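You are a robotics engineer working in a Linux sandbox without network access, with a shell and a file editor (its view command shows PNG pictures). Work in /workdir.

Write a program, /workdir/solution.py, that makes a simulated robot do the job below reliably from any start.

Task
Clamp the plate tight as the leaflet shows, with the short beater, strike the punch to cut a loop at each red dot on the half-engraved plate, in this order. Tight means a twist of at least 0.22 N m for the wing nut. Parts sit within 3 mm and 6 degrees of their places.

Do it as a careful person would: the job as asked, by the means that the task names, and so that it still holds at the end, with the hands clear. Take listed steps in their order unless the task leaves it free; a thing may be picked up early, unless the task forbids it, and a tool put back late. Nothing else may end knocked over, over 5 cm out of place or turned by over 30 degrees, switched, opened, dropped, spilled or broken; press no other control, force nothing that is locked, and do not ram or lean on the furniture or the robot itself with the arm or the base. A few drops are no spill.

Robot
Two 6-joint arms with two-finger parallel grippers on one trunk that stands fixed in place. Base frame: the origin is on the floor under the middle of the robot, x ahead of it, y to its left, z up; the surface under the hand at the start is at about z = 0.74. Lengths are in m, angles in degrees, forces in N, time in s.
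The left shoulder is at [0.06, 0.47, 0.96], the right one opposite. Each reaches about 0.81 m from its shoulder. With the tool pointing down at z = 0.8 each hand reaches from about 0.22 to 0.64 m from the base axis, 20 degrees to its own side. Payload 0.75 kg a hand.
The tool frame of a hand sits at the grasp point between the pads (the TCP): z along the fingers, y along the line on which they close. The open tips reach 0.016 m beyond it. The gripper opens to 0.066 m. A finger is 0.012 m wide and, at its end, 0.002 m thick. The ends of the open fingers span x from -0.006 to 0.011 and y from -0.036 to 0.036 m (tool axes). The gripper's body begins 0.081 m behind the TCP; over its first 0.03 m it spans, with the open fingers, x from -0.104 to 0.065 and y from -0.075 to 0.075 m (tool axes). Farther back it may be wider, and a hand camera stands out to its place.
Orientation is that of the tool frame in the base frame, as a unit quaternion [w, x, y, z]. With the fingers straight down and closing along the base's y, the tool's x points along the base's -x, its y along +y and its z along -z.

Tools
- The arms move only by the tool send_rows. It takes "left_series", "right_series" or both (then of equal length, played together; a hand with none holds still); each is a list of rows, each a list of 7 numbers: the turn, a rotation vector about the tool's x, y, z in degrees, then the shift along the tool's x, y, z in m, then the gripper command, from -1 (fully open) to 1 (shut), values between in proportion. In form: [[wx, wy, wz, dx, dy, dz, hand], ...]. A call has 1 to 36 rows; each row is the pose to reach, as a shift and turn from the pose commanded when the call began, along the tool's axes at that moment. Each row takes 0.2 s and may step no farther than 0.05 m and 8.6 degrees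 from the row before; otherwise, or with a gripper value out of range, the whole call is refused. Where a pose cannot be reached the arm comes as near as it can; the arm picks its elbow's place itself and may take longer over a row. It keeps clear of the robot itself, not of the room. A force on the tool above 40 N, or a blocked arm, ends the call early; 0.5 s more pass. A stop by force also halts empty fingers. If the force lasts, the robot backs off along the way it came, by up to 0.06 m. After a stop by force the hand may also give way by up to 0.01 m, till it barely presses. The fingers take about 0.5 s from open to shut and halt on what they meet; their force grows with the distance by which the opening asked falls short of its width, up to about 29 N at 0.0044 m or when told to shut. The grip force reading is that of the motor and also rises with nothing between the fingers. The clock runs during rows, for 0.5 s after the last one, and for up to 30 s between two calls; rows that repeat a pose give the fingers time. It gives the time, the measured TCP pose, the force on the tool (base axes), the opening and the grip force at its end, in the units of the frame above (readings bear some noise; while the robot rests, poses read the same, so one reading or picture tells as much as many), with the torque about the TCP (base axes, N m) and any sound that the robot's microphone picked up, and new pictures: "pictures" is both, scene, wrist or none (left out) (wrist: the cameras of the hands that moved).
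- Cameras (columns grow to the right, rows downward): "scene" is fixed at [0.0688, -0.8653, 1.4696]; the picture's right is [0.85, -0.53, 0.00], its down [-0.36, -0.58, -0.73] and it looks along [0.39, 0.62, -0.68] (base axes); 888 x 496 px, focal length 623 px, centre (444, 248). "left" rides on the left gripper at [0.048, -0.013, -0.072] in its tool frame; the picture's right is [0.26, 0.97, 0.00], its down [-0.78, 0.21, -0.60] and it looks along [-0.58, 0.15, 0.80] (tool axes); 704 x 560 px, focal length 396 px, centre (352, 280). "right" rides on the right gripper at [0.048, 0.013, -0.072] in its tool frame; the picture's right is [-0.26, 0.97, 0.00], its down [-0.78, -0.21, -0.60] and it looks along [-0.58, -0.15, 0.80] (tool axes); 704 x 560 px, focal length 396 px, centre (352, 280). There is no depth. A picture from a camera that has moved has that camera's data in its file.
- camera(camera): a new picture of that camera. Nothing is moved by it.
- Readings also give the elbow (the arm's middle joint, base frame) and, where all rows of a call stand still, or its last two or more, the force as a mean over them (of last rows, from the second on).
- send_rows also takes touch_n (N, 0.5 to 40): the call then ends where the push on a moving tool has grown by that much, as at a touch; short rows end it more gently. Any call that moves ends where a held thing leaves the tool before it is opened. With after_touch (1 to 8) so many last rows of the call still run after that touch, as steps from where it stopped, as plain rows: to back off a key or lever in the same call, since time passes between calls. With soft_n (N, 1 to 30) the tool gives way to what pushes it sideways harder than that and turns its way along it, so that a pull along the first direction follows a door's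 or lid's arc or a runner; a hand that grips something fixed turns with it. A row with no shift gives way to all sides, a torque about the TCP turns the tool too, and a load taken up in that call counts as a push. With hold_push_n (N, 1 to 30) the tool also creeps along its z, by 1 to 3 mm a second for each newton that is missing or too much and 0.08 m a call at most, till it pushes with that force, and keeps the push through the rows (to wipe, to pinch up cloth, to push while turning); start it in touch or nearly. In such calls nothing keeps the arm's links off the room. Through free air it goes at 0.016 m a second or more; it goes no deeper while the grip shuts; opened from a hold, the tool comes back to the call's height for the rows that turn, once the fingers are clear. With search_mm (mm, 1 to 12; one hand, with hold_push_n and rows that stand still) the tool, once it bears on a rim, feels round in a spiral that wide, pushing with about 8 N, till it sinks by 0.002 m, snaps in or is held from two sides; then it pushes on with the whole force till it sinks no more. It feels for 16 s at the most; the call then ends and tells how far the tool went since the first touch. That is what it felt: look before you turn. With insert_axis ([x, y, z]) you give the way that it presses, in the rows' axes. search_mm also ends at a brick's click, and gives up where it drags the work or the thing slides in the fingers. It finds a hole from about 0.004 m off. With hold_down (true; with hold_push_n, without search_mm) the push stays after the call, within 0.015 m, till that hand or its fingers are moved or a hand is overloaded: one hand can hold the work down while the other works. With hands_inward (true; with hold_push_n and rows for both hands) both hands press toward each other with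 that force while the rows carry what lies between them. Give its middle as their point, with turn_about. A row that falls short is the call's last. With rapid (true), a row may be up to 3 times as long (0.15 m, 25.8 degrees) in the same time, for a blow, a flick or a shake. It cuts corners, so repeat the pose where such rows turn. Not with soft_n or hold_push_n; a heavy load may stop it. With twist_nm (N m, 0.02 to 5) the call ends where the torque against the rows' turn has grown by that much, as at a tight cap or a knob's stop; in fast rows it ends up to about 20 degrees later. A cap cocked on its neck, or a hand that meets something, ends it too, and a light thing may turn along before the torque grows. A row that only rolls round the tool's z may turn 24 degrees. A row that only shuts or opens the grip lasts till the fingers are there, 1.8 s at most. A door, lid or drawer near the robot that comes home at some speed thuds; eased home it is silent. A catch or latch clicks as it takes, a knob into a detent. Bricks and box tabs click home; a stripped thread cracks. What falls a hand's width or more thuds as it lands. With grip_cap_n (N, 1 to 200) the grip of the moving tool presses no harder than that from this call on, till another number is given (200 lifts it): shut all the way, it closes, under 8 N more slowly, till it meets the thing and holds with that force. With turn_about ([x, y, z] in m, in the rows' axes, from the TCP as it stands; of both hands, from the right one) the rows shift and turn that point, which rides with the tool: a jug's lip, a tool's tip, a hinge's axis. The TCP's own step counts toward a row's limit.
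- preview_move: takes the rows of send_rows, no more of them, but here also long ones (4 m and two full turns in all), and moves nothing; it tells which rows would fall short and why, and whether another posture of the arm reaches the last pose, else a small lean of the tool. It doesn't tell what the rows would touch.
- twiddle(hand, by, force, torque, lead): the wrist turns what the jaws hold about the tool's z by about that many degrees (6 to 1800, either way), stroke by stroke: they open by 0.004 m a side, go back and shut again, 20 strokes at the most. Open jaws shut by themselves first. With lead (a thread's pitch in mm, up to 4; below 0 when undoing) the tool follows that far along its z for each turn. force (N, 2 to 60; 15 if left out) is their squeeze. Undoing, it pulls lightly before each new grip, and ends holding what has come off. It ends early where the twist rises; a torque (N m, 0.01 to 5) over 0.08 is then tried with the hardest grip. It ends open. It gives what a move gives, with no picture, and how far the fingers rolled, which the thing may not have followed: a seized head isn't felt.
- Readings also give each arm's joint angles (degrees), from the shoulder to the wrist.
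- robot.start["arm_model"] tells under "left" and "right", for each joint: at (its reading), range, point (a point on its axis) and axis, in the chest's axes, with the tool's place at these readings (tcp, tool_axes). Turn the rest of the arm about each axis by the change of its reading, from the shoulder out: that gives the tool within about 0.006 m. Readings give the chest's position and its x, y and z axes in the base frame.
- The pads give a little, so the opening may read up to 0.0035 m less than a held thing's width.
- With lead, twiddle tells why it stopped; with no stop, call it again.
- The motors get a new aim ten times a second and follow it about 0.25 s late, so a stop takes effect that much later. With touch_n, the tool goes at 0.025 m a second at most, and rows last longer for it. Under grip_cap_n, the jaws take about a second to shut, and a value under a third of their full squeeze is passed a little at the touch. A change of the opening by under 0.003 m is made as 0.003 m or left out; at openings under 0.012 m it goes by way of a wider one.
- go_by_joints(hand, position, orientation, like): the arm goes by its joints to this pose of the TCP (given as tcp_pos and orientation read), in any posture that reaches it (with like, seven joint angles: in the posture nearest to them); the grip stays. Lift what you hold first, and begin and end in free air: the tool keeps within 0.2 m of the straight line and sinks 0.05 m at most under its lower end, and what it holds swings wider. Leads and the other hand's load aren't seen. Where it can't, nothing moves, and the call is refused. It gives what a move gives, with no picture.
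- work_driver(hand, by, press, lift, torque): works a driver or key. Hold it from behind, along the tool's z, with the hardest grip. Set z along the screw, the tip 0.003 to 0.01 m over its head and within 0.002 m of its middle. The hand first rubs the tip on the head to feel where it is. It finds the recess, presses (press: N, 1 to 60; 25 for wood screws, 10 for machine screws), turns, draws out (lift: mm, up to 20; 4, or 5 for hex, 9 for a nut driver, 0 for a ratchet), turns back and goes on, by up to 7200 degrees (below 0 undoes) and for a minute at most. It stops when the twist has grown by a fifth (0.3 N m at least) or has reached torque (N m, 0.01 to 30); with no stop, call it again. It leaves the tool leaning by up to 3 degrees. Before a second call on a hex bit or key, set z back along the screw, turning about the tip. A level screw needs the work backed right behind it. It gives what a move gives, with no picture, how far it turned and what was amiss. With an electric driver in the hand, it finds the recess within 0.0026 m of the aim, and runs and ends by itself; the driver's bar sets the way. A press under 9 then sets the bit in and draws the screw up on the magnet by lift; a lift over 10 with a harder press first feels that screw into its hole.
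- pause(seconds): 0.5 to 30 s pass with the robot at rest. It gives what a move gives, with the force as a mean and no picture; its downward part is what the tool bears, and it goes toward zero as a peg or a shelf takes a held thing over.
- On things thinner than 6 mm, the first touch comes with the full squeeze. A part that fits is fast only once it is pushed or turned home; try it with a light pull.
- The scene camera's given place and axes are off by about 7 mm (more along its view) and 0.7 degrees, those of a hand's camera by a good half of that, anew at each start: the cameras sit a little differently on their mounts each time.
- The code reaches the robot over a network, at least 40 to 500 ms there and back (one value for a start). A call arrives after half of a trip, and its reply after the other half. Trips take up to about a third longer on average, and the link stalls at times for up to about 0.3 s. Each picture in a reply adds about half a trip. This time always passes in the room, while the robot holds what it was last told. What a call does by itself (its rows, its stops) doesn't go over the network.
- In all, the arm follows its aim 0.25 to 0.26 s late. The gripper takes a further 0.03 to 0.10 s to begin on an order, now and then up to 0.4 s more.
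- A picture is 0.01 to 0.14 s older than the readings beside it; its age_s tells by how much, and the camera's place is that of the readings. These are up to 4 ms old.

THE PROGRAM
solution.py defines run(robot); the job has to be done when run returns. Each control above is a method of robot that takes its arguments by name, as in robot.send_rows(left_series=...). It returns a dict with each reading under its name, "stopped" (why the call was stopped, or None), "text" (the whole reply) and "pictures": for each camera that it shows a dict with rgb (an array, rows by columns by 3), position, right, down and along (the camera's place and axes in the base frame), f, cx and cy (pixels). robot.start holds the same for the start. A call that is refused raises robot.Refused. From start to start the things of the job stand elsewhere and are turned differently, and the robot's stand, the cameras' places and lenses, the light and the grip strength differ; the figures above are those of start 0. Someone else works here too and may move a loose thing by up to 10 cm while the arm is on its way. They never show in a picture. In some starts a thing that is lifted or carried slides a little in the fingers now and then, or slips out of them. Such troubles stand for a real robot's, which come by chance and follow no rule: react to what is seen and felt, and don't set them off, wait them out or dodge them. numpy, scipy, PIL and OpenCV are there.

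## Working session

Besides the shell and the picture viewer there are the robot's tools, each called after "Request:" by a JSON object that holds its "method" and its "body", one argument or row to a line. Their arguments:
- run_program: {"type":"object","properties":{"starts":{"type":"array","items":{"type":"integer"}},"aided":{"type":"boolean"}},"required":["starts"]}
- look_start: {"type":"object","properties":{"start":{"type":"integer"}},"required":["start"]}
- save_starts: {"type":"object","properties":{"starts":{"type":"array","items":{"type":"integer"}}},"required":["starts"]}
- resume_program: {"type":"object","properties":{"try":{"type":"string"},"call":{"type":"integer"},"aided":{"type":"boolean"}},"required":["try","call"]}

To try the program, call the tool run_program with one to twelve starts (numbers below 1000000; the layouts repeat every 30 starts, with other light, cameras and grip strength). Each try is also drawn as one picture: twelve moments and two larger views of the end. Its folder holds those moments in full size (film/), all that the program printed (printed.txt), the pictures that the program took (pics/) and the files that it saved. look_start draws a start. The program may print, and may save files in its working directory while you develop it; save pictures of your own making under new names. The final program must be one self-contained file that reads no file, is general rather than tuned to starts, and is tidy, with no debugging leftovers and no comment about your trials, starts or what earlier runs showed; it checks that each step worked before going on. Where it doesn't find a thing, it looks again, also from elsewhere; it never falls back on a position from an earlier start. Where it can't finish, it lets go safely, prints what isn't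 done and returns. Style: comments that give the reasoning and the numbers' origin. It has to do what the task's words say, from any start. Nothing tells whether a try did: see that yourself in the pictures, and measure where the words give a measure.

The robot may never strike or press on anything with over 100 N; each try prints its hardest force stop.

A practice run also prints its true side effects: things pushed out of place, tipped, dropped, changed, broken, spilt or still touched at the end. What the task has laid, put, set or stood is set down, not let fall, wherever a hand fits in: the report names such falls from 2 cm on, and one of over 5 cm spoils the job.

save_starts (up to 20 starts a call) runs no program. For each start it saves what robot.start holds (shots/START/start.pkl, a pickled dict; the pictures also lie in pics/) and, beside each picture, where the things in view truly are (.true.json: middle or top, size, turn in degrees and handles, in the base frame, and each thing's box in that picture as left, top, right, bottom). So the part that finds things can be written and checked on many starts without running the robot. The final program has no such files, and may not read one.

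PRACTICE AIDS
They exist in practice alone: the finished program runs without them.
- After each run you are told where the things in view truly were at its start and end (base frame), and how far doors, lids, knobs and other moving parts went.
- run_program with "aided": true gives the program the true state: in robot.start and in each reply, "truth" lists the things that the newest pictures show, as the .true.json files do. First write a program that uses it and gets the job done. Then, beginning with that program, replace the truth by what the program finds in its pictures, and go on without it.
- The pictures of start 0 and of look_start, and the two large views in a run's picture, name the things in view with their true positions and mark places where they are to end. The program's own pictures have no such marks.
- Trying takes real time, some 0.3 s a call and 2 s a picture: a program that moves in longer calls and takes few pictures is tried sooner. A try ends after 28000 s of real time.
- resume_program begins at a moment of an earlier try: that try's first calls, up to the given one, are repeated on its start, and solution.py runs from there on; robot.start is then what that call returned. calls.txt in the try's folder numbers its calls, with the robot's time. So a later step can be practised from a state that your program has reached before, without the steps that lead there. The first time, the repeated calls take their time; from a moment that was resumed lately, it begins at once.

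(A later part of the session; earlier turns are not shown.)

```bash
cd /workdir; cat src/85_strike.py; cat src/dev_h.py; cat src/dev_util.py
```

```text
# ----------------------------------------------------------------------------------------------
# Striking the punch. One hand holds it from the side, well under its head. The other holds the
# beater at its balance and strikes with the thick end; between blows it stands aside, and its
# camera tells where the tip is and what has become of the dot.
# ----------------------------------------------------------------------------------------------

KINDS["punch"] = Kind("punch", PUNCH, 0.1, 11.6,
                      [(pinch((0, 0, z), 0, p, 6), abs(p - 74) / 15 + (z - 60) / 15)
                       for p in (68, 74, 80) for z in (60, 66, 72)], ROUND, play=((2, 0.5, 0.5), (1, 3, 1)))
KINDS["punch"].wide = 45 * MM                   # its head and its lean in the stand must pass too
KINDS["beater"] = Kind("beater", BEATER, 0.3, 46,
                       [(pinch((x, 0, 19), yaw, p, 4), steep(p) + abs(x - 16) / 12)
                        for p in PITCHES[:-3] for x in (10, 16, 22) for yaw in (0, 180)], np.eye(4),
                       play=((2, 2, 2), (1, 6, 1)))
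KINDS["beater"].held_shape = BEATER.plain(2.5)
PUNCH_IN_GLARE = PUNCH.plain(1.2)
PUNCH_LENGTH = PUNCH.corners[:, 2].max()
FACE = turn(1, 90) @ shift(-125 * MM, 0, -21 * MM)      # the beater as it stands on its thick end
SWING = 0.1                                     # height from which it strikes


def plan_strikes(shop, punch, beater, dots):
    """The moves that take punch and beater. Each ends at the turn in which the tool is held over the dots."""
    holder = shop.nearest_arm(punch.middle).side
    striker = SIDES[holder == SIDES[0]]
    starts = {thing: start_station(shop, thing, shop.terrain(thing)) for thing in (punch, beater)}
    skin = np.concatenate([cover(solid, 8 * MM) for solid in BEATER.solids])

    def moves(thing, side, costs):
        """From the costs at the dots, by grip and turn: the moves, the cheapest first."""
        kind, start, k = KINDS[thing.name], starts[thing], SIDES.index(side)
        costs = costs + (start.costs[k] + kind.grip_costs)[:, None]
        for grip, spin in zip(*np.unravel_index(np.argsort(costs, None), costs.shape)):
            yield SimpleNamespace(kind=kind, side=side, grip=kind.grips[grip], cost=costs[grip, spin],
                                  start=start.poses[start.choice[k, grip]], end=ROUND[spin])

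    def striking(holding, dot):
        """What each grip and turn of the beater costs with the other hand holding the punch on a dot."""
        q = ik(holder, shift(dot) @ holding.end @ holding.grip)
        terrain = Terrain(shop.standing(punch, beater) + arm_shapes(holder, q, holding.kind.width))
        kind, heads = KINDS["beater"], shift(dot + PUNCH_LENGTH * EZ) @ ROUND @ FACE
        costs = pose_costs(striker, heads @ kind.grips[:, None], terrain, (kind.width,), SWING)
        # The beater itself has to pass that hand too, the more widely the better.
        for aside, cost in ((0, np.inf), (5, 1), (10, 0.4)):
            swayed = (shift(circle(aside * MM, 0, n=6))[:, None] @ heads).reshape(-1, 4, 4)
            costs += np.where(terrain.gap(terrain.wide, swayed, skin).reshape(6, -1).min(0) < 2 * MM, cost, 0)
        return costs

    kind = KINDS["punch"]
    tools = shift(dots)[:, None, None] @ ROUND @ kind.grips[:, None]
    costs = pose_costs(holder, tools, shop.terrain(punch, beater), (kind.width,), 0.07).max(0)
    best, best_cost = None, np.inf
    for first in itertools.islice(moves(punch, holder, costs), 12):
        if first.cost < best_cost - 0.5:
            second = next(moves(beater, striker, np.max([striking(first, dot) for dot in dots], 0)))
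            if first.cost + second.cost < best_cost:
                best, best_cost = (first, second), first.cost + second.cost
    if best is None:
        raise Failed("the hands do not reach the dots with punch and beater")
    return best


def redness(view, spot):
    """How much redder than its surroundings the plate is at a spot."""
    F = [features(sample(view.image, view.project(spot + circle(r, 0, n=16) * MM)))[:, 1] for r in (1.5, 8)]
    return np.median(F[0]) - np.median(F[1])


class Chasing:
    """Both hands at work on the clamped plate."""

    def __init__(self, shop, plate):
        self.shop, self.plate = shop, plate
        self.bias = np.zeros(3)                 # where the holding arm must aim, less where the dot is

    def aside(self, dot):
        """A posture of the striking arm from which its camera sees the tip on a dot, past the beater."""
        shop, hold, n = self.shop, self.beater, 12000
        arm, terrain = hold.arm, shop.terrain(hold.thing)
        # Random turns of the hand, each with the dot at a random place in the upper part of the picture.
        yaw, lean, pitch, u, v, distance = shop.rng.uniform((-70, -35, -90, -0.75, -0.55, 0.13),
                                                            (70, 35, 90, 0.75, 0.1, 0.26), (n, 6)).T
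        axes = turn(2, yaw) @ self.striking.end @ FACE @ self.striking.grip @ turn(0, lean) @ turn(1, pitch)
        sight = arm.mount @ shift(distance[:, None] * unit(np.c_[u, v, np.ones(n)]))
        tools = shift(dot - pos(axes @ sight)) @ axes
        marks = dot + np.r_[circle(20, 3, n=8), circle(7, 20, n=6), circle(7, 40, n=6), circle(7, 60, n=6)] * MM
        view, seen = imagined(arm, np.eye(4), arm.opening), apply(inv(tools), marks).reshape(-1, 3)
        clear = view.inside(view.project(seen), 20) & ~view.hidden(seen, [(s, inv(hold.grip)) for s in BEATER.solids], 3 * MM)
        clear, eyes = clear.reshape(n, -1), pos(tools @ arm.mount)
        # Seen from straight above, the plate mirrors the ceiling lights.
        q = ik(arm.side, tools)
        far = abs(q - ik(arm.side, shift(dot + PUNCH_LENGTH * EZ) @ self.striking.end @ FACE @ hold.grip)).max(1)
        scores = (3 * clear.mean(1) - 5 * distance - abs(angle_between(eyes - dot, EZ) - 50) / 25
                  - np.where(joint_room(q) < 3, np.inf, 0) - (far / 90) ** 2)
        others = shop.solids(dot, hold.thing, self.plate, self.punch.thing)
        others += [(solid, T) for shape, T in shop.in_the_way for solid in shape.solids]
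        best, best_score = None, -np.inf
        for k in np.argsort(-scores):
            if scores[k] <= best_score:
                break
            if terrain.gap(terrain.wide, tools[k:k + 1], np.r_[BODY_SKIN, hold.load])[0] > 0.015:
                hidden = imagined(arm, tools[k], arm.opening).hidden(marks, others, 3 * MM)
                score = scores[k] - 3 * (hidden & clear[k]).mean() - 2 * (hidden | ~clear[k])[:8].mean()
                if score > best_score:
                    best, best_score = q[k], score
        if best is None:
            raise Failed("there is no view of the punch's tip")
        dbg("aside", best_score, best)
        return best

    def watch(self):
        """A picture from aside, with the plate's pose in it and what may hide things there."""
        shop, hold = self.shop, self.beater
        if abs(hold.arm.q - self.post).max() > 3:
            shop.travel(hold.arm, self.post, shop.terrain(hold.thing), hold.load)
        view = hold.arm.look()
        held = hold.measure(view)
        others = [(solid, T) for shape, T in shop.in_the_way + [(BEATER, hold.pose)] for solid in shape.solids]
        others += shop.solids(self.plate.middle, hold.thing, self.plate, self.punch.thing)
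        fit = fit_shape([view], PLATE, self.plate.pose, freedom([2, 2, 1], [0.4] * 3), (10, 7, 5, 3, 3), others)
        dbg("watch", view, (BEATER, held), (PLATE, fit), (pos(fit.pose) - pos(self.plate.pose)) * 1e3,
            untwist(self.striking.grip @ inv(hold.grip)) * ([1e3] * 3 + [57.3] * 3))
        return view, fit.pose if fit.match > 0.4 else self.plate.pose, others

    def mind_punch(self):
        arm = self.punch.arm
        self.punch.thing.pose = self.punch.pose
        self.shop.in_the_way = arm_shapes(arm.side, arm.q, arm.opening)

    def stand_punch(self, dot):
        """Stands the punch on a dot (plate frame)."""
        hold, arm = self.punch, self.punch.arm
        spot = apply(self.plate.pose, dot[None])[0]
        view = arm.look()
        dbg("punch", view, (PUNCH, hold.measure(view)), untwist(self.holding.grip @ inv(hold.grip)) * ([1e3] * 3 + [57.3] * 3))
        for attempt in range(10):
            goal = shift(spot + self.bias) @ self.holding.end
            arm.descend(hold.line_up(goal, 10 * MM), 3 * MM)
            # The tip is on the plate when the hand no longer follows the shoulder's command.
            for _ in range(4):
                before = hold.above(goal)
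                arm.ease([arm.dipped(arm.aim, 3 * MM)], 0.003)
                dbg("lower", before * 1e3, hold.above(goal) * 1e3)
                if before - hold.above(goal) < 1.3 * MM:
                    break
            self.mind_punch()
            view, plate, others = self.watch()
            seen = apply(plate, dot[None])[0]
            guess = shift(seen - spot - self.bias) @ hold.pose
            guess[2, 3] = seen[2]
            fit = fit_shape([view], PUNCH_IN_GLARE, guess, freedom([4, 4, 0.2], [1, 1, 0.01]), (14, 9, 6, 4, 3, 3), others)
            miss = (pos(fit.pose) - seen) * [1, 1, 0]
            dbg("tip", view, (PUNCH, fit), miss * 1e3, angle_between(fit.pose[:3, 2], EZ), (pos(hold.pose) - pos(goal)) * 1e3, arm.force, self.bias * 1e3, tru(self.shop, self.beater.arm, 'punch'))
            if fit.match > 0.45:
                self.bias = pos(hold.pose) - spot - miss
                if np.linalg.norm(miss) < (1.1 + 0.15 * attempt) * MM:
                    return
            arm.rise(10 * MM, 0.006)
        raise Failed("the punch does not come to stand on its dot")

    def blow(self, swing, beyond, dwell):
        hold, arm = self.beater, self.beater.arm
        head = shift(pos(self.punch.pose @ shift(PUNCH_LENGTH * EZ)) - self.bias) @ self.striking.end @ FACE
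        touch = posture(arm.side, head @ hold.grip, arm.q)
        top = arm.dipped(touch, -swing)
        if abs(arm.q - top).max() > 3:
            self.shop.travel(arm, top, self.shop.terrain(hold.thing), hold.load)
        arm.drive(top, [arm.dipped(touch, beyond)] * dwell + [top], 0.15, rapid=True)
def run(robot):
    robot=Counting(robot); shop=load_state(robot,'/workdir/runs/035_start1/state_snug.pkl')
    places=dev_places(shop); g=lambda n:[t for t in shop.things if t.name==n][0]
    forks=[Fork(shop,p.thing) for p in places[9:]]
    for f in forks: f.turned=2185; f.borne=.3
    for f in forks[::-1]: f.tighten(TIGHT)
    plate,punch,beater=g('plate'),g('punch'),g('beater'); L,R=shop.arms.values()
    local=np.array([[*polar(DOT_CIRCLE,a),PLATE_FLOOR] for a in DOT_ANGLES])*MM
    L.open_to(MAX_OPENING); shop.peek(L,apply(plate.pose,local)[1],.2); dbg('plate',pos(inspect(shop,L,plate,2))*1e3,tru(shop,L,'plate'),[round(float(redness(L.view,d)),2) for d in apply(plate.pose,local)])
    c=Chasing(shop,plate); dots=apply(plate.pose,local); c.holding,c.striking=plan_strikes(shop,punch,beater,dots)
    save_state(shop,'tight')
    views=shop.peek(L,punch.middle+.03*EZ,.15,-60,10)
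    c.punch=take(shop,punch,c.holding,.05,views)
    c.punch.carry(shift(dots[0]+.03*EZ)@c.holding.end); L.busy=True; c.mind_punch()
    c.beater=take(shop,beater,c.striking); R.busy=True
    k=0; c.post=c.aside(dots[0]); c.watch()
    for swing,beyond,dwell,n in ((.1,25,1,1),(.09,45,1,1),(.09,45,1,3),(.11,20,2,1),(.2,55,1,1),(.09,45,1,6)):
      try:
        c.stand_punch(local[k])
        for i in range(n):
            try: c.blow(swing,beyond*MM,dwell)
            except Stopped as e: dbg('STOP',e); R.rise(.05)
        v=L.look(); dbg('after',v)
        dbg('blow',k,beyond,dwell,R.opening,L.opening,(pos(c.punch.pose)-dots[k]-c.bias)*1e3); LOG(' | '.join(l for l in R.reply['text'].split('\n') if not l.startswith(('left','right','chest'))))
        L.rise(.025); c.mind_punch(); v,P,o=c.watch(); red=[round(float(redness(v,d)),2) for d in apply(P,local)]; dbg('red',red,tru(shop,R,'beater'),tru(shop,R,'punch'))
        if red[k]<.2:
            k+=1
            if k==3: break
            shop.in_the_way=[]; c.punch.carry(shift(dots[k]+.02*EZ)@c.holding.end); c.mind_punch(); c.post=c.aside(dots[k])
      except Failed as e: dbg('FAIL',e); break
    save_state(shop,'struck')


import pickle
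np.set_printoptions(linewidth=200, suppress=True, precision=2)
def draw(view, things, scale=1, crop=None, size=None):
    """things: list of (shape, T). returns BGR image"""
    im = np.clip(view.image, 0, 255).astype(np.uint8)[:, :, ::-1].copy()
    o = np.zeros(2)
    if crop is not None:
        c = view.project(np.asarray(crop[0], float)[None])[0]; w = int(crop[1] * view.f / np.linalg.norm(crop[0] - pos(view.camera)))
        o = np.clip(np.round(c - w), -5000, 5000); M = np.float32([[1, 0, -o[0]], [0, 1, -o[1]]]); im = cv2.warpAffine(im, M, (2 * w, 2 * w))
        scale = (size or 400) / (2 * w)
    im = cv2.resize(im, None, fx=scale, fy=scale, interpolation=cv2.INTER_CUBIC if scale > 1 else cv2.INTER_AREA)
    for shape, T in things:
        P, n, c = outline(view, shape, T, 4.0)
        if not len(P): continue
        W = apply(T, P); hid = view.hidden(W)
        for uv, h in zip(view.project(W), hid):
            x = ((uv - o + .5) * scale - .5) * 16
            if abs(x).max() < 1e6: cv2.circle(im, (int(x[0]), int(x[1])), 14, (0, 0, 255) if h else (0, 255, 0), -1, cv2.LINE_AA, 4)
    return im
def mont(ims, cols, scale=1.0):
    ims = [cv2.resize(i, None, fx=scale, fy=scale, interpolation=cv2.INTER_AREA) for i in ims]
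    h = max(i.shape[0] for i in ims); w = max(i.shape[1] for i in ims); rows = (len(ims) + cols - 1) // cols
    M = np.zeros((rows * h, cols * w, 3), np.uint8)
    for k, i in enumerate(ims): M[k // cols * h:k // cols * h + i.shape[0], k % cols * w:k % cols * w + i.shape[1]] = i
    return M
class FakeArm:
    pass
def pack(v):
    return dict(side=v.arm.side, motors=v.motors, opening=v.opening, rgb=v.rgb, f=v.f, c=v.centre, offsets=v.arm.offsets.copy(), mount=v.arm.mount.copy())
def unpack(d, cal=None):
    a = FakeArm(); a.side, a.motors, a.opening = d['side'], d['motors'], d['opening']
    a.offsets, a.mount = (d['offsets'], d['mount']) if cal is None else cal[d['side']]
    return View(a, dict(rgb=d['rgb'], f=d['f'], cx=d['c'][0] + .5, cy=d['c'][1] + .5))
_vinit = View.__init__
def _init(self, arm, picture):
    _vinit(self, arm, picture); self.rgb = picture['rgb']
View.__init__ = _init
NAMES={'round anvil':('anvil',ANVIL),'leather ring':('ring',RING),'half-engraved plate':('plate',PLATE),'heel post':('post',POST),'clamp strap':('strap',STRAP),'wing nut':('nut',NUT),'short beater':('beater',BEATER),'teal punch':('punch',PUNCH),'punch stand':('stand',STAND),'leaflet':('leaflet',LEAFLET)}
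def truth_pose(t):
    n,sh=NAMES[t['name']]
    return n,sh,shift(t['centre'])@turn(2,t['yaw']+(90 if n in('plate','leaflet') else 0))@turn(0,t['tilt'] if n!='punch' else 0)@shift(-sh.middle)
DBG={'n':0,'calls':0}
class Counting:
    def __init__(s,r): s.r=r
    def __getattr__(s,n):
        a=getattr(s.r,n)
        if n in('send_rows','go_by_joints','camera','pause','twiddle','preview_move'):
            def f(**k):
                DBG['calls']+=1; r=a(**k); DBG['t']=r.get('time_s',0) if isinstance(r,dict) else 0
                for l in r.get('text','').split('\n'):
                    if 'sound' in l.lower() or 'hear' in l.lower(): LOG('SOUND '+l)
                return r
            return f
        return a
def dbg(tag,*a):
    out=[tag]; view=None; th=None; things=[]
    for x in a:
        if isinstance(x,View): view=x
        elif isinstance(x,Thing): th=x; out.append(x.name)
        elif isinstance(x,tuple) and isinstance(x[-1],Fit): out.append('m%.2f/%d'%(x[1].match,x[1].count)); things.append((x[0],x[1].pose))
        elif isinstance(x,Fit):
            out.append('m%.2f/%d'%(x.match,x.count)); things.append((BLOCK if things or th is None else th.shape,x.pose))
            if len(things)==1 and th is not None and tag=='take': out.append(str(((pos(x.pose)-pos(th.pose))*1e3).round(1)))
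        elif isinstance(x,float): out.append('%.4g'%x)
        else: out.append(str(x))
    if view is not None:
        DBG['n']+=1; out.append('#%d'%DBG['n']); cv2.imwrite('d%03d.jpg'%DBG['n'],draw(view,things),[1,88])
    LOG(' '.join(out))
def LOG(s):
    with open('log.txt','a') as f: f.write('[%d %.0fs] %s\n'%(DBG['calls'],DBG.get('t',0),s))
def save_state(shop,name):
    rs=[(a,a.robot) for a in shop.arms.values()]
    for a,r in rs: a.robot=None
    import io
    pickle.dump((shop_state(shop),dict(DBG)),open('state_%s.pkl'%name,'wb'))
    for a,r in rs: a.robot=r
    LOG('STATE %s at call %d'%(name,DBG['calls']))
def shop_state(shop):
    arms={s:{k:v for k,v in a.__dict__.items() if k not in('view','reply','robot','hold')} for s,a in shop.arms.items()}
    for s,a in shop.arms.items(): arms[s]['held']=a.hold and (shop.things.index(a.hold.thing),a.hold.grip)
    c=shop.calibration
    return dict(arms=arms,views={s:pack(a.view) for s,a in shop.arms.items()},cal={k:v for k,v in c.__dict__.items() if k!='arms'},things=[(t.name,t.pose,t.placed) for t in shop.things])
SHAPES={n:s for n,s in NAMES.values()}
def load_state(robot,path):
    st,d=pickle.load(open(path,'rb')); DBG.update(d); shop=Shop.__new__(Shop); shop.arms={}
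    for s,v in st['arms'].items():
        a=Arm.__new__(Arm); a.__dict__.update(v); a.robot=robot; a.hold=None; a.view=unpack(st['views'][s]); a.view.arm=a; shop.arms[s]=a
    shop.calibration=Calibration(shop.arms); shop.calibration.__dict__.update(st['cal']); shop.rng=np.random.default_rng(0); shop.things=[]; shop.in_the_way=[]
    for n,T,p in st['things']:
        t=Thing(n,SHAPES[n],T); t.placed=p; shop.things.append(t)
    for a in shop.arms.values():
        if getattr(a,'held',None): t=shop.things[a.held[0]]; a.hold=Hold(shop,a,t,KINDS[t.name],a.held[1])
    return shop
def dev_places(shop):
    places=leaflet_places()
    for p in places:
        for t in shop.things:
            if t.name==p.name and t.placed and np.linalg.norm(pos(shop.block@p.pose)-pos(t.pose))<.02: p.thing=t
    return places
def tru(shop,a,name,near=None):
    out=[]
    for t in a.reply.get('truth',[]):
        if NAMES.get(t['name'],[0])[0]==name and (near is None or np.linalg.norm(t['centre']-near)<.04):
            out.append('%s y%s t%s'%((apply(inv(shop.block),np.array([t['centre']]))[0]*1e3).round(1),t['yaw'],t['tilt']))
    return ' '.join(out)
```

```bash
cd /workdir; cat src/10_kin.py src/20_shapes.py
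```

```text
import contextlib
import copy
import itertools
from types import SimpleNamespace

import cv2
import numpy as np
from scipy.optimize import least_squares
from scipy.spatial import ConvexHull
from scipy.spatial.transform import Rotation

MM = 0.001
EX, EY, EZ = np.eye(3)
TABLE = 0.74                                   # height of the table top, from the task


class Failed(Exception):
    """A step did not work out; the message says which."""


class Stopped(Failed):
    """The robot ended a move early."""


class Lost(Failed):
    """A thing is not where it was thought to be, on the table or in the hand."""


def note(*words):
    print(*words, flush=True)


# ----------------------------------------------------------------------------------------------
# Poses (4 x 4 matrices, angles in degrees; everything also works on stacks of them)
# ----------------------------------------------------------------------------------------------

def unit(v):
    return v / (np.linalg.norm(v, axis=-1, keepdims=True) + 1e-12)


def turn(axis, degrees):
    """Pose that turns about the x, y or z axis (0, 1, 2)."""
    a = np.radians(degrees)
    T = np.zeros(np.shape(a) + (4, 4))
    i, j = (axis + 1) % 3, (axis + 2) % 3
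    T[..., axis, axis] = T[..., 3, 3] = 1
    T[..., i, i] = T[..., j, j] = np.cos(a)
    T[..., j, i] = np.sin(a)
    T[..., i, j] = -np.sin(a)
    return T


def shift(x, y=None, z=None):
    """Pose that shifts by a vector, or by three numbers."""
    v = np.asarray(x, float) if y is None else np.stack(np.broadcast_arrays(x, y, z), -1)
    T = np.zeros(v.shape[:-1] + (4, 4)) + np.eye(4)
    T[..., :3, 3] = v
    return T


def twist(v):
    """Pose from a shift and a rotation vector in radians (six numbers)."""
    T = shift(v[:3])
    T[:3, :3] = Rotation.from_rotvec(v[3:]).as_matrix()
    return T


def untwist(T):
    return np.concatenate([pos(T), Rotation.from_matrix(T[..., :3, :3]).as_rotvec()], -1)


def inv(T):
    return np.linalg.inv(T)


def pos(T):
    return T[..., :3, 3]


def apply(T, points):
    return points @ np.swapaxes(T[..., :3, :3], -1, -2) + T[..., None, :3, 3]


def angle_between(a, b):
    return np.degrees(np.arccos(np.clip((unit(a) * unit(b)).sum(-1), -1, 1)))


def heading(v):
    return np.degrees(np.arctan2(v[..., 1], v[..., 0]))


def wrap(degrees, period=360):
    return (degrees + period / 2) % period - period / 2


def about(point, T):
    """The motion T, carried out about a point instead of the origin."""
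    return shift(point) @ T @ shift(-np.asarray(point))


def pointing(yaw, pitch=0.0):
    """Tool axes with the fingers down and closing across `yaw`, then tipped forward by `pitch`."""
    return turn(2, yaw) @ turn(1, 180 - np.asarray(pitch, float))


# ----------------------------------------------------------------------------------------------
# Arm kinematics. Lengths and joint ranges are those of robot.start["arm_model"]; the left arm's
# joints 1, 4 and 6 count the other way round.
# ----------------------------------------------------------------------------------------------

SIDES = ("left", "right")
SHOULDER = {"left": np.array([0.06, 0.47, 0.96]), "right": np.array([0.06, -0.47, 0.96])}
JOINT_SIGN = {"left": np.array([-1, 1, 1, -1, 1, -1.0]), "right": np.ones(6)}
UPPER_ARM, FOREARM, HAND = np.array([0.05955, 0, 0.3]), 0.3, 0.2
# Ranges with room for offsets and friction. The elbow stays bent by 9 degrees and the wrist by
# 14, since rows are poses and a straight elbow or wrist leaves the joints undetermined.
Q_LOW = np.array([-100, -60, 20, -165, 14, -168.0])
Q_HIGH = np.array([100, 69, 165, 165, 121, 168.0])


def links(side, q):
    """Frames after each of the six joints; the last one is the tool's."""
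    waist = shift(SHOULDER[side]) @ turn(2, q[..., 0])
    upper = waist @ turn(1, q[..., 1])
    fore = upper @ shift(UPPER_ARM) @ turn(1, q[..., 2])
    rolled = fore @ shift(FOREARM * EZ) @ turn(2, q[..., 3])
    wrist = rolled @ turn(1, q[..., 4])
    return waist, upper, fore, rolled, wrist, wrist @ shift(HAND * EZ) @ turn(2, q[..., 5])


def fk(side, q):
    return links(side, q)[-1]


def ik(side, T):
    """Joint angles for tool poses, elbow up. Where the arm is too short it is stretched out straight."""
    w = pos(T) - HAND * T[..., :3, 2] - SHOULDER[side]
    upper, crook = np.linalg.norm(UPPER_ARM), np.arctan2(UPPER_ARM[0], UPPER_ARM[2])
    c = ((w ** 2).sum(-1) - upper ** 2 - FOREARM ** 2) / (2 * upper * FOREARM)
    bend = np.arccos(np.clip(c, -1, 1))
    lean = (np.arctan2(np.hypot(w[..., 0], w[..., 1]), w[..., 2])
            - np.arctan2(FOREARM * np.sin(bend), upper + FOREARM * np.cos(bend)))
    q1, q2, q3 = heading(w), np.degrees(lean - crook), np.degrees(bend + crook)
    M = turn(1, -q2 - q3) @ turn(2, -q1) @ T
    q5 = np.degrees(np.arccos(np.clip(M[..., 2, 2], -1, 1)))
    q6 = np.degrees(np.arctan2(M[..., 2, 1], -M[..., 2, 0]))
    return np.stack([q1, q2, q3, heading(M[..., :3, 2]), q5, q6], -1)


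def joint_room(q):
    """Degrees left to the nearest end of a joint's range; below zero if out of reach."""
    return np.minimum(q - Q_LOW, Q_HIGH - q).min(-1)


def posture(side, T, near, point=np.zeros(3), keep=()):
    """Joint angles for a tool pose. At the end of the reach, or with some joints kept as in `near`,
    the hand tips a little instead, so that `point` (tool frame) still gets to its place."""
    q = ik(side, T)
    if joint_room(q) >= 0 and not keep:
        return q
    if keep or abs(q - near).max() < 45:
        q = np.array(near)
    free = np.setdiff1d(range(6), keep)

    def misses(x):
        q[free] = x
        F = fk(side, q)
        return np.r_[pos((F - T) @ shift(point)) / (0.1 * MM), np.degrees(untwist(F @ inv(T))[3:])]

    low, high = Q_LOW[free], Q_HIGH[free]
    q[free] = least_squares(misses, np.clip(q[free], low + 1e-3, high - 1e-3), bounds=(low, high), max_nfev=40).x
    return q


def jacobian(side, q):
    """Shift (m) and turn (rad) of the tool, in base axes, for one degree of each joint."""
    frames = links(side, q)
    axes = np.array([T[:3, k] for T, k in zip(frames, (2, 1, 1, 2, 1, 2))])
    arms = pos(frames[-1]) - np.array([pos(T) for T in frames])
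    return np.radians(np.c_[np.cross(axes, arms), axes].T)


def gravity_torque(side, q, load):
    """N m on each joint from the links (about 0.8, 0.7 and 0.9 kg) and a load at the TCP."""
    frames = links(side, q)
    s, e, w, t = (pos(frames[k]) for k in (1, 2, 3, 5))
    masses = [(0.8, s + 0.7 * (e - s), 1), (0.73, e + 0.55 * (w - e), 2),
              (0.9, w + 0.4 * (t - w), 5), (load, t, 5)]
    return np.array([sum(np.cross(c - pos(T), -9.81 * m * EZ) @ T[:3, k]
                         for m, c, last in masses if j <= last)
                     for j, (T, k) in enumerate(zip(frames, (2, 1, 1, 2, 1, 2)))])


# ----------------------------------------------------------------------------------------------
# Shapes. Each thing is a few convex solids; they give its outline in a picture, what it hides
# and what a hand must keep clear of. Sizes are in mm, measured with the hand cameras.
# ----------------------------------------------------------------------------------------------

class Solid:
    def __init__(self, corners, contrast=None):
        """`contrast`: how it differs from its surroundings in (lightness, redness, yellowness)."""
        hull = ConvexHull(np.asarray(corners, float) * MM)
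        self.corners = hull.points[np.sort(hull.vertices)]
        self.planes = hull.equations[np.unique(hull.equations.round(5), axis=0, return_index=True)[1]]
        self.contrast = contrast

    def depth(self, points):
        """Distance outside the solid (too small near its edges, which is the safe side)."""
        return (points @ self.planes[:, :3].T + self.planes[:, 3]).max(-1)

    def roof(self, T, x, y):
        """Height of the solid's top over these places when it stands at T; zero beside it."""
        n = self.planes[:, :3] @ T[:3, :3].T
        n[abs(n[:, 2]) < 1e-6, 2] = 1e-6
        z = (n @ pos(T) - self.planes[:, 3] - x[..., None] * n[:, 0] - y[..., None] * n[:, 1]) / n[:, 2]
        top = z[..., n[:, 2] > 0].min(-1)
        return np.where(top >= z[..., n[:, 2] < 0].max(-1), top, 0)

    def hides(self, eye, points, margin):
        """Whether the solid, grown by a margin, lies between the eye and each point."""
        start = self.planes[:, :3] @ eye + self.planes[:, 3] - margin
        slope = (points - eye) @ self.planes[:, :3].T
        t = -start / np.where(abs(slope) < 1e-9, 1e-9, slope)
        enters = np.where(slope < -1e-9, t, 0).max(1)
        leaves = np.where(slope >= -1e-9, t, 1).min(1)
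        return enters < np.minimum(leaves, 1)


def circle(radius, z, at=(0, 0), n=48):
    a = np.arange(n) * 2 * np.pi / n
    return np.c_[at[0] + radius * np.cos(a), at[1] + radius * np.sin(a), np.full(n, z)]


def lathe(profile, at=(0, 0), n=48):
    """Corners of a round solid from (radius, height) pairs."""
    return np.concatenate([circle(r, z, at, n) for r, z in profile])


def box(x, y, z):
    return np.array([(a, b, c) for a in x for b in y for c in z], float)


class Rim:
    """A circular edge that is not on the outline: round a hole, or where two faces meet.

    `half` says where it shows, on the side "near" to the eye, "far" from it or "all" round;
    `facing` is the way (up 1, down -1) from which it can be seen at all.
    """

    def __init__(self, radius, z, half, contrast=None, at=(0, 0), facing=1):
        self.radius, self.half, self.contrast, self.facing = radius * MM, half, contrast, facing
        self.centre = np.array([at[0], at[1], z]) * MM


class Shape:
    def __init__(self, solids, rims=(), outlined=None, hollow=None, blur=1.2):
        """`outlined`: the solids whose outline is looked for; `hollow`: radius and floor of a hole;
        `blur`: pixels by which an edge may lie off the outline."""
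        self.solids, self.rims, self.hollow, self.blur = list(solids), list(rims), hollow, blur
        self.outlined = self.solids if outlined is None else list(outlined)
        self.corners = np.concatenate([s.corners for s in self.solids])
        self.middle = (self.corners.min(0) + self.corners.max(0)) / 2
        self.radius = np.linalg.norm(self.corners - self.middle, axis=1).max()

    def plain(self, blur):
        """The shape for views in which its colour is lost in shade or glare: any edge will do."""
        return Shape([Solid(solid.corners / MM) for solid in self.solids], blur=blur)


def cover(solid, step):
    """Points on a solid's surface, about `step` apart, its corners among them."""
    found = []
    for a, b, c in solid.corners[ConvexHull(solid.corners).simplices]:
        n = int(max(np.linalg.norm([a - b, b - c, c - a], axis=1)) / step * 1.5) + 1
        u, v = np.nonzero(np.add.outer(np.arange(n + 1), np.arange(n + 1)) <= n)
        found.append(a + np.outer(u / n, b - a) + np.outer(v / n, c - a))
    found = np.concatenate(found)
    return np.r_[solid.corners, found[np.unique(np.floor(found / step), axis=0, return_index=True)[1]]]


# Contrasts of the materials against the grey table and the brown block.
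GOLD, BLUE, BROWN, PALE = (0.25, 0, 0.8), (0, -0.6, -0.6), (0, 1.5, 0), (1, 0, 0)
STEEL_ON_WOOD, TEAL = (0.15, -1.2, 0), (0, -1, 0)

# The block's frame is at the middle of its top, with x towards the stud farthest from the robot.
BLOCK_HEIGHT, BLOCK_RADIUS = 30, 151.4
STUD_CIRCLE, STUD_HEIGHT, SOCKET_CIRCLE, SOCKET_HEIGHT, SCREW_CIRCLE = 108, 68.4, 135, 9.5, 125
STATIONS = (0, 120, -120)


def polar(radius, degrees):
    return radius * np.array([np.cos(np.radians(degrees)), np.sin(np.radians(degrees))])


def block_shape(stud_contrast):
    slab = Solid(lathe([(BLOCK_RADIUS, -BLOCK_HEIGHT), (BLOCK_RADIUS, -1)], n=72))
    seen = [Solid(lathe([(53.4, 0), (53.4, 4.7)], n=72), PALE)]
    dark = tuple(-np.array(PALE))
    rims = [Rim(BLOCK_RADIUS, -1, "far", BROWN), Rim(25.5, 5.3, "near", dark), Rim(25.5, 0, "far", dark)]
    for a in STATIONS:
        seen.append(Solid(lathe([(12.6, 0), (12.6, SOCKET_HEIGHT)], polar(SOCKET_CIRCLE, a)), (0.4, 0, 0.6)))
        seen.append(Solid(lathe([(3.85, 0), (3.85, STUD_HEIGHT - 1), (2.9, STUD_HEIGHT)],
                                polar(STUD_CIRCLE, a), 24), stud_contrast))
        rims.append(Rim(5.5, 0.5, "all", (0.5, -1, 0), polar(SCREW_CIRCLE, a + 60)))
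    return Shape([slab] + seen, rims, outlined=seen)


BLOCK = block_shape(STEEL_ON_WOOD)
BLOCK_CLOSE = block_shape(None)                 # seen from low down, a stud has anything behind it


def turned_shape(radius, height, chamfer):
    """A steel cylinder. Its colour is the table's, but the top's chamfer always shows."""
    profile = [(radius - chamfer, 0), (radius, chamfer), (radius, height - chamfer), (radius - chamfer, height)]
    return Shape([Solid(lathe(profile))],
                 [Rim(radius, height - chamfer, "near", PALE), Rim(radius, chamfer, "near", PALE, facing=-1)],
                 blur=1.9)


def beater_section(x, half_width, height, radius, inset=0):
    """Corners of a cut across the beater: a box with round edges."""
    return np.concatenate([circle(radius - inset, x, (y, z), 12)[:, [2, 0, 1]]
                           for y in (radius - half_width, half_width - radius) for z in (radius, height - radius)])


# Every part's frame is at the middle of its foot, with z up as it sits in the finished job.
ANVIL = turned_shape(25, 18, 1)
POST = turned_shape(9, 40, 1)
RING = Shape([Solid(lathe([(70.4, 0), (72, 1.6), (72, 16.4), (70.4, 18)], n=72), BROWN)],
             [Rim(54.5, 16.4, "near", (0, -1.5, 0)), Rim(54.5, 1.6, "far", (0, -1.5, 0))], hollow=(54.5, 0))
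DOT_CIRCLE, DOT_ANGLES, PLATE_FLOOR = 52, (154, 180, 206), 9
PLATE = Shape([Solid(lathe([(74, 0), (80, 8), (85.5, 26), (84, 28)], n=72))],
              [Rim(85.1, 26.4, "all", (0.7, 0, 0.6)), Rim(82.6, 26.4, "all", (-0.7, 0, -0.3))]
              + [Rim(3, PLATE_FLOOR, "all", (0, 1, -0.5), polar(DOT_CIRCLE, a)) for a in DOT_ANGLES],
              outlined=[], hollow=(77, PLATE_FLOOR))
STRAP = Shape([Solid(box((-34, 34), (-9, 9), (0, 12)), BLUE)],
              [Rim(4.5, 12, "all", (-1, 0, 0)), Rim(4.5, 0, "all", (-1, 0, 0), facing=-1)])
WING = ((6.8, 2.5), (16.2, 6.4), (20.8, 14), (20.2, 21.7), (19.2, 24.2), (15.9, 25.5), (12, 24.6), (6.9, 11))
NUT = Shape([Solid(lathe([(9.7, 0), (7.8, 10.8)], n=32), GOLD)]
            + [Solid([(s * x, y, z) for x, z in WING for y in (-2.3, 2.3)], GOLD) for s in (1, -1)])
BEATER = Shape([Solid(np.concatenate([beater_section(*s) for s in sections]), BROWN) for sections in (
    ((125, 27.3, 44.3, 10, 5.5), (123.3, 27.3, 44.3, 10, 1.7), (119, 27.3, 44.3, 10), (68, 26.5, 43.3, 10),
     (-64, 15.9, 31, 7.5)),
    ((-63, 15.9, 31, 7.5), (-122, 15.8, 28.5, 7.5), (-125, 15.8, 28.5, 7.5, 2)))], blur=2)
PUNCH = Shape([Solid(lathe([(1, 10), (3.7, 21), (4.7, 30), (5.45, 46), (6.7, 97)], n=24), TEAL),
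               Solid(lathe([(6.7, 97), (8.1, 113), (8.2, 117), (6.2, 119.3), (3, 120)], n=24)),
               Solid(lathe([(0.3, 0), (1, 10)], n=24))], blur=1.6)
STAND = Shape([Solid(lathe([(30, 0), (32, 2), (32, 40), (30, 42)]), (0, 0.6, 0.8))])
PUNCH_IN_STAND = 6 * MM                         # the floor of the stand's hole
LEAFLET = Shape([Solid([(x, y, z) for y in (-210, 210) for x, z in ((0, 0), (0, 8), (110, 265), (193, 0))], PALE)])

# The hand in tool axes. A finger is a wedge that thickens from its tip; it is given for a shut
# hand and moves out by half the opening. The slim one is what the hand's own camera sees of it.
TIP, PAD_X, MAX_OPENING = 16 * MM, 2.8 * MM, 0.066
FINGER = Solid(np.concatenate([box((2.8 - w, 2.8 + w), y, (z,)) for w, y, z in (
    (5, (0, 2), 16), (11, (0, 10), 0), (24, (3.5, 26), -30), (31, (5, 38), -46), (24, (7, 40), -66))]))
SLIM_FINGER = Solid(np.r_[box((-2.0, 7.7), (0, 2.1), (16,)), box((-28.5, 34.2), (7.0,), (-60,)),
                          box((-18, 23.6), (33.3,), (-60,))], (-1, 0, 0))
FINGER_EDGES = (((16.3, 18.9, -25), (7.9, 2.5, 15)), ((6.7, 0.07, 16), (-1, -0.05, 15.7)),
                ((-2.4, 0.05, 14.7), (-16.3, 3.8, -25)))
HAND_BODY = [Solid(box((-26, 22), (-88, 88), (-93, -64))),                        # rail
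             Solid(np.r_[box((20, 66), (-25, 25), (-86, -72)), box((40, 62), (-22, 22), (-64,))]),  # camera
             Solid(np.r_[box((-126, -40), (-38, 38), (-130, -108)), box((-116, -96), (-38, 38), (-88,))]),
             Solid(box((-42, 32), (-36, 36), (-215, -92)))]                        # motor and wrist

# The robot's own deck and turrets (base frame), as near as it lets a hand come to them.
TRUNK = Shape([Solid(box((0, 175), (-700, 700), (700, 833)))]
              + [Solid(lathe([(112, 700), (112, 990)], at[:2] / MM, 24)) for at in SHOULDER.values()])


def both_fingers(opening):
    return [flip @ shift(0, opening / 2, 0) for flip in (np.eye(4), np.diag([1, -1, 1, 1.0]))]


def arm_shapes(side, q, opening):
    """Forearm, hand and fingers as (shape, pose) pairs."""
    frames = links(side, q)
    return ([(Shape([Solid(lathe([(45, 0), (45, 330)], n=8))]), frames[2]), (Shape(HAND_BODY), frames[5])]
            + [(Shape([FINGER]), frames[5] @ T) for T in both_fingers(opening)])
```

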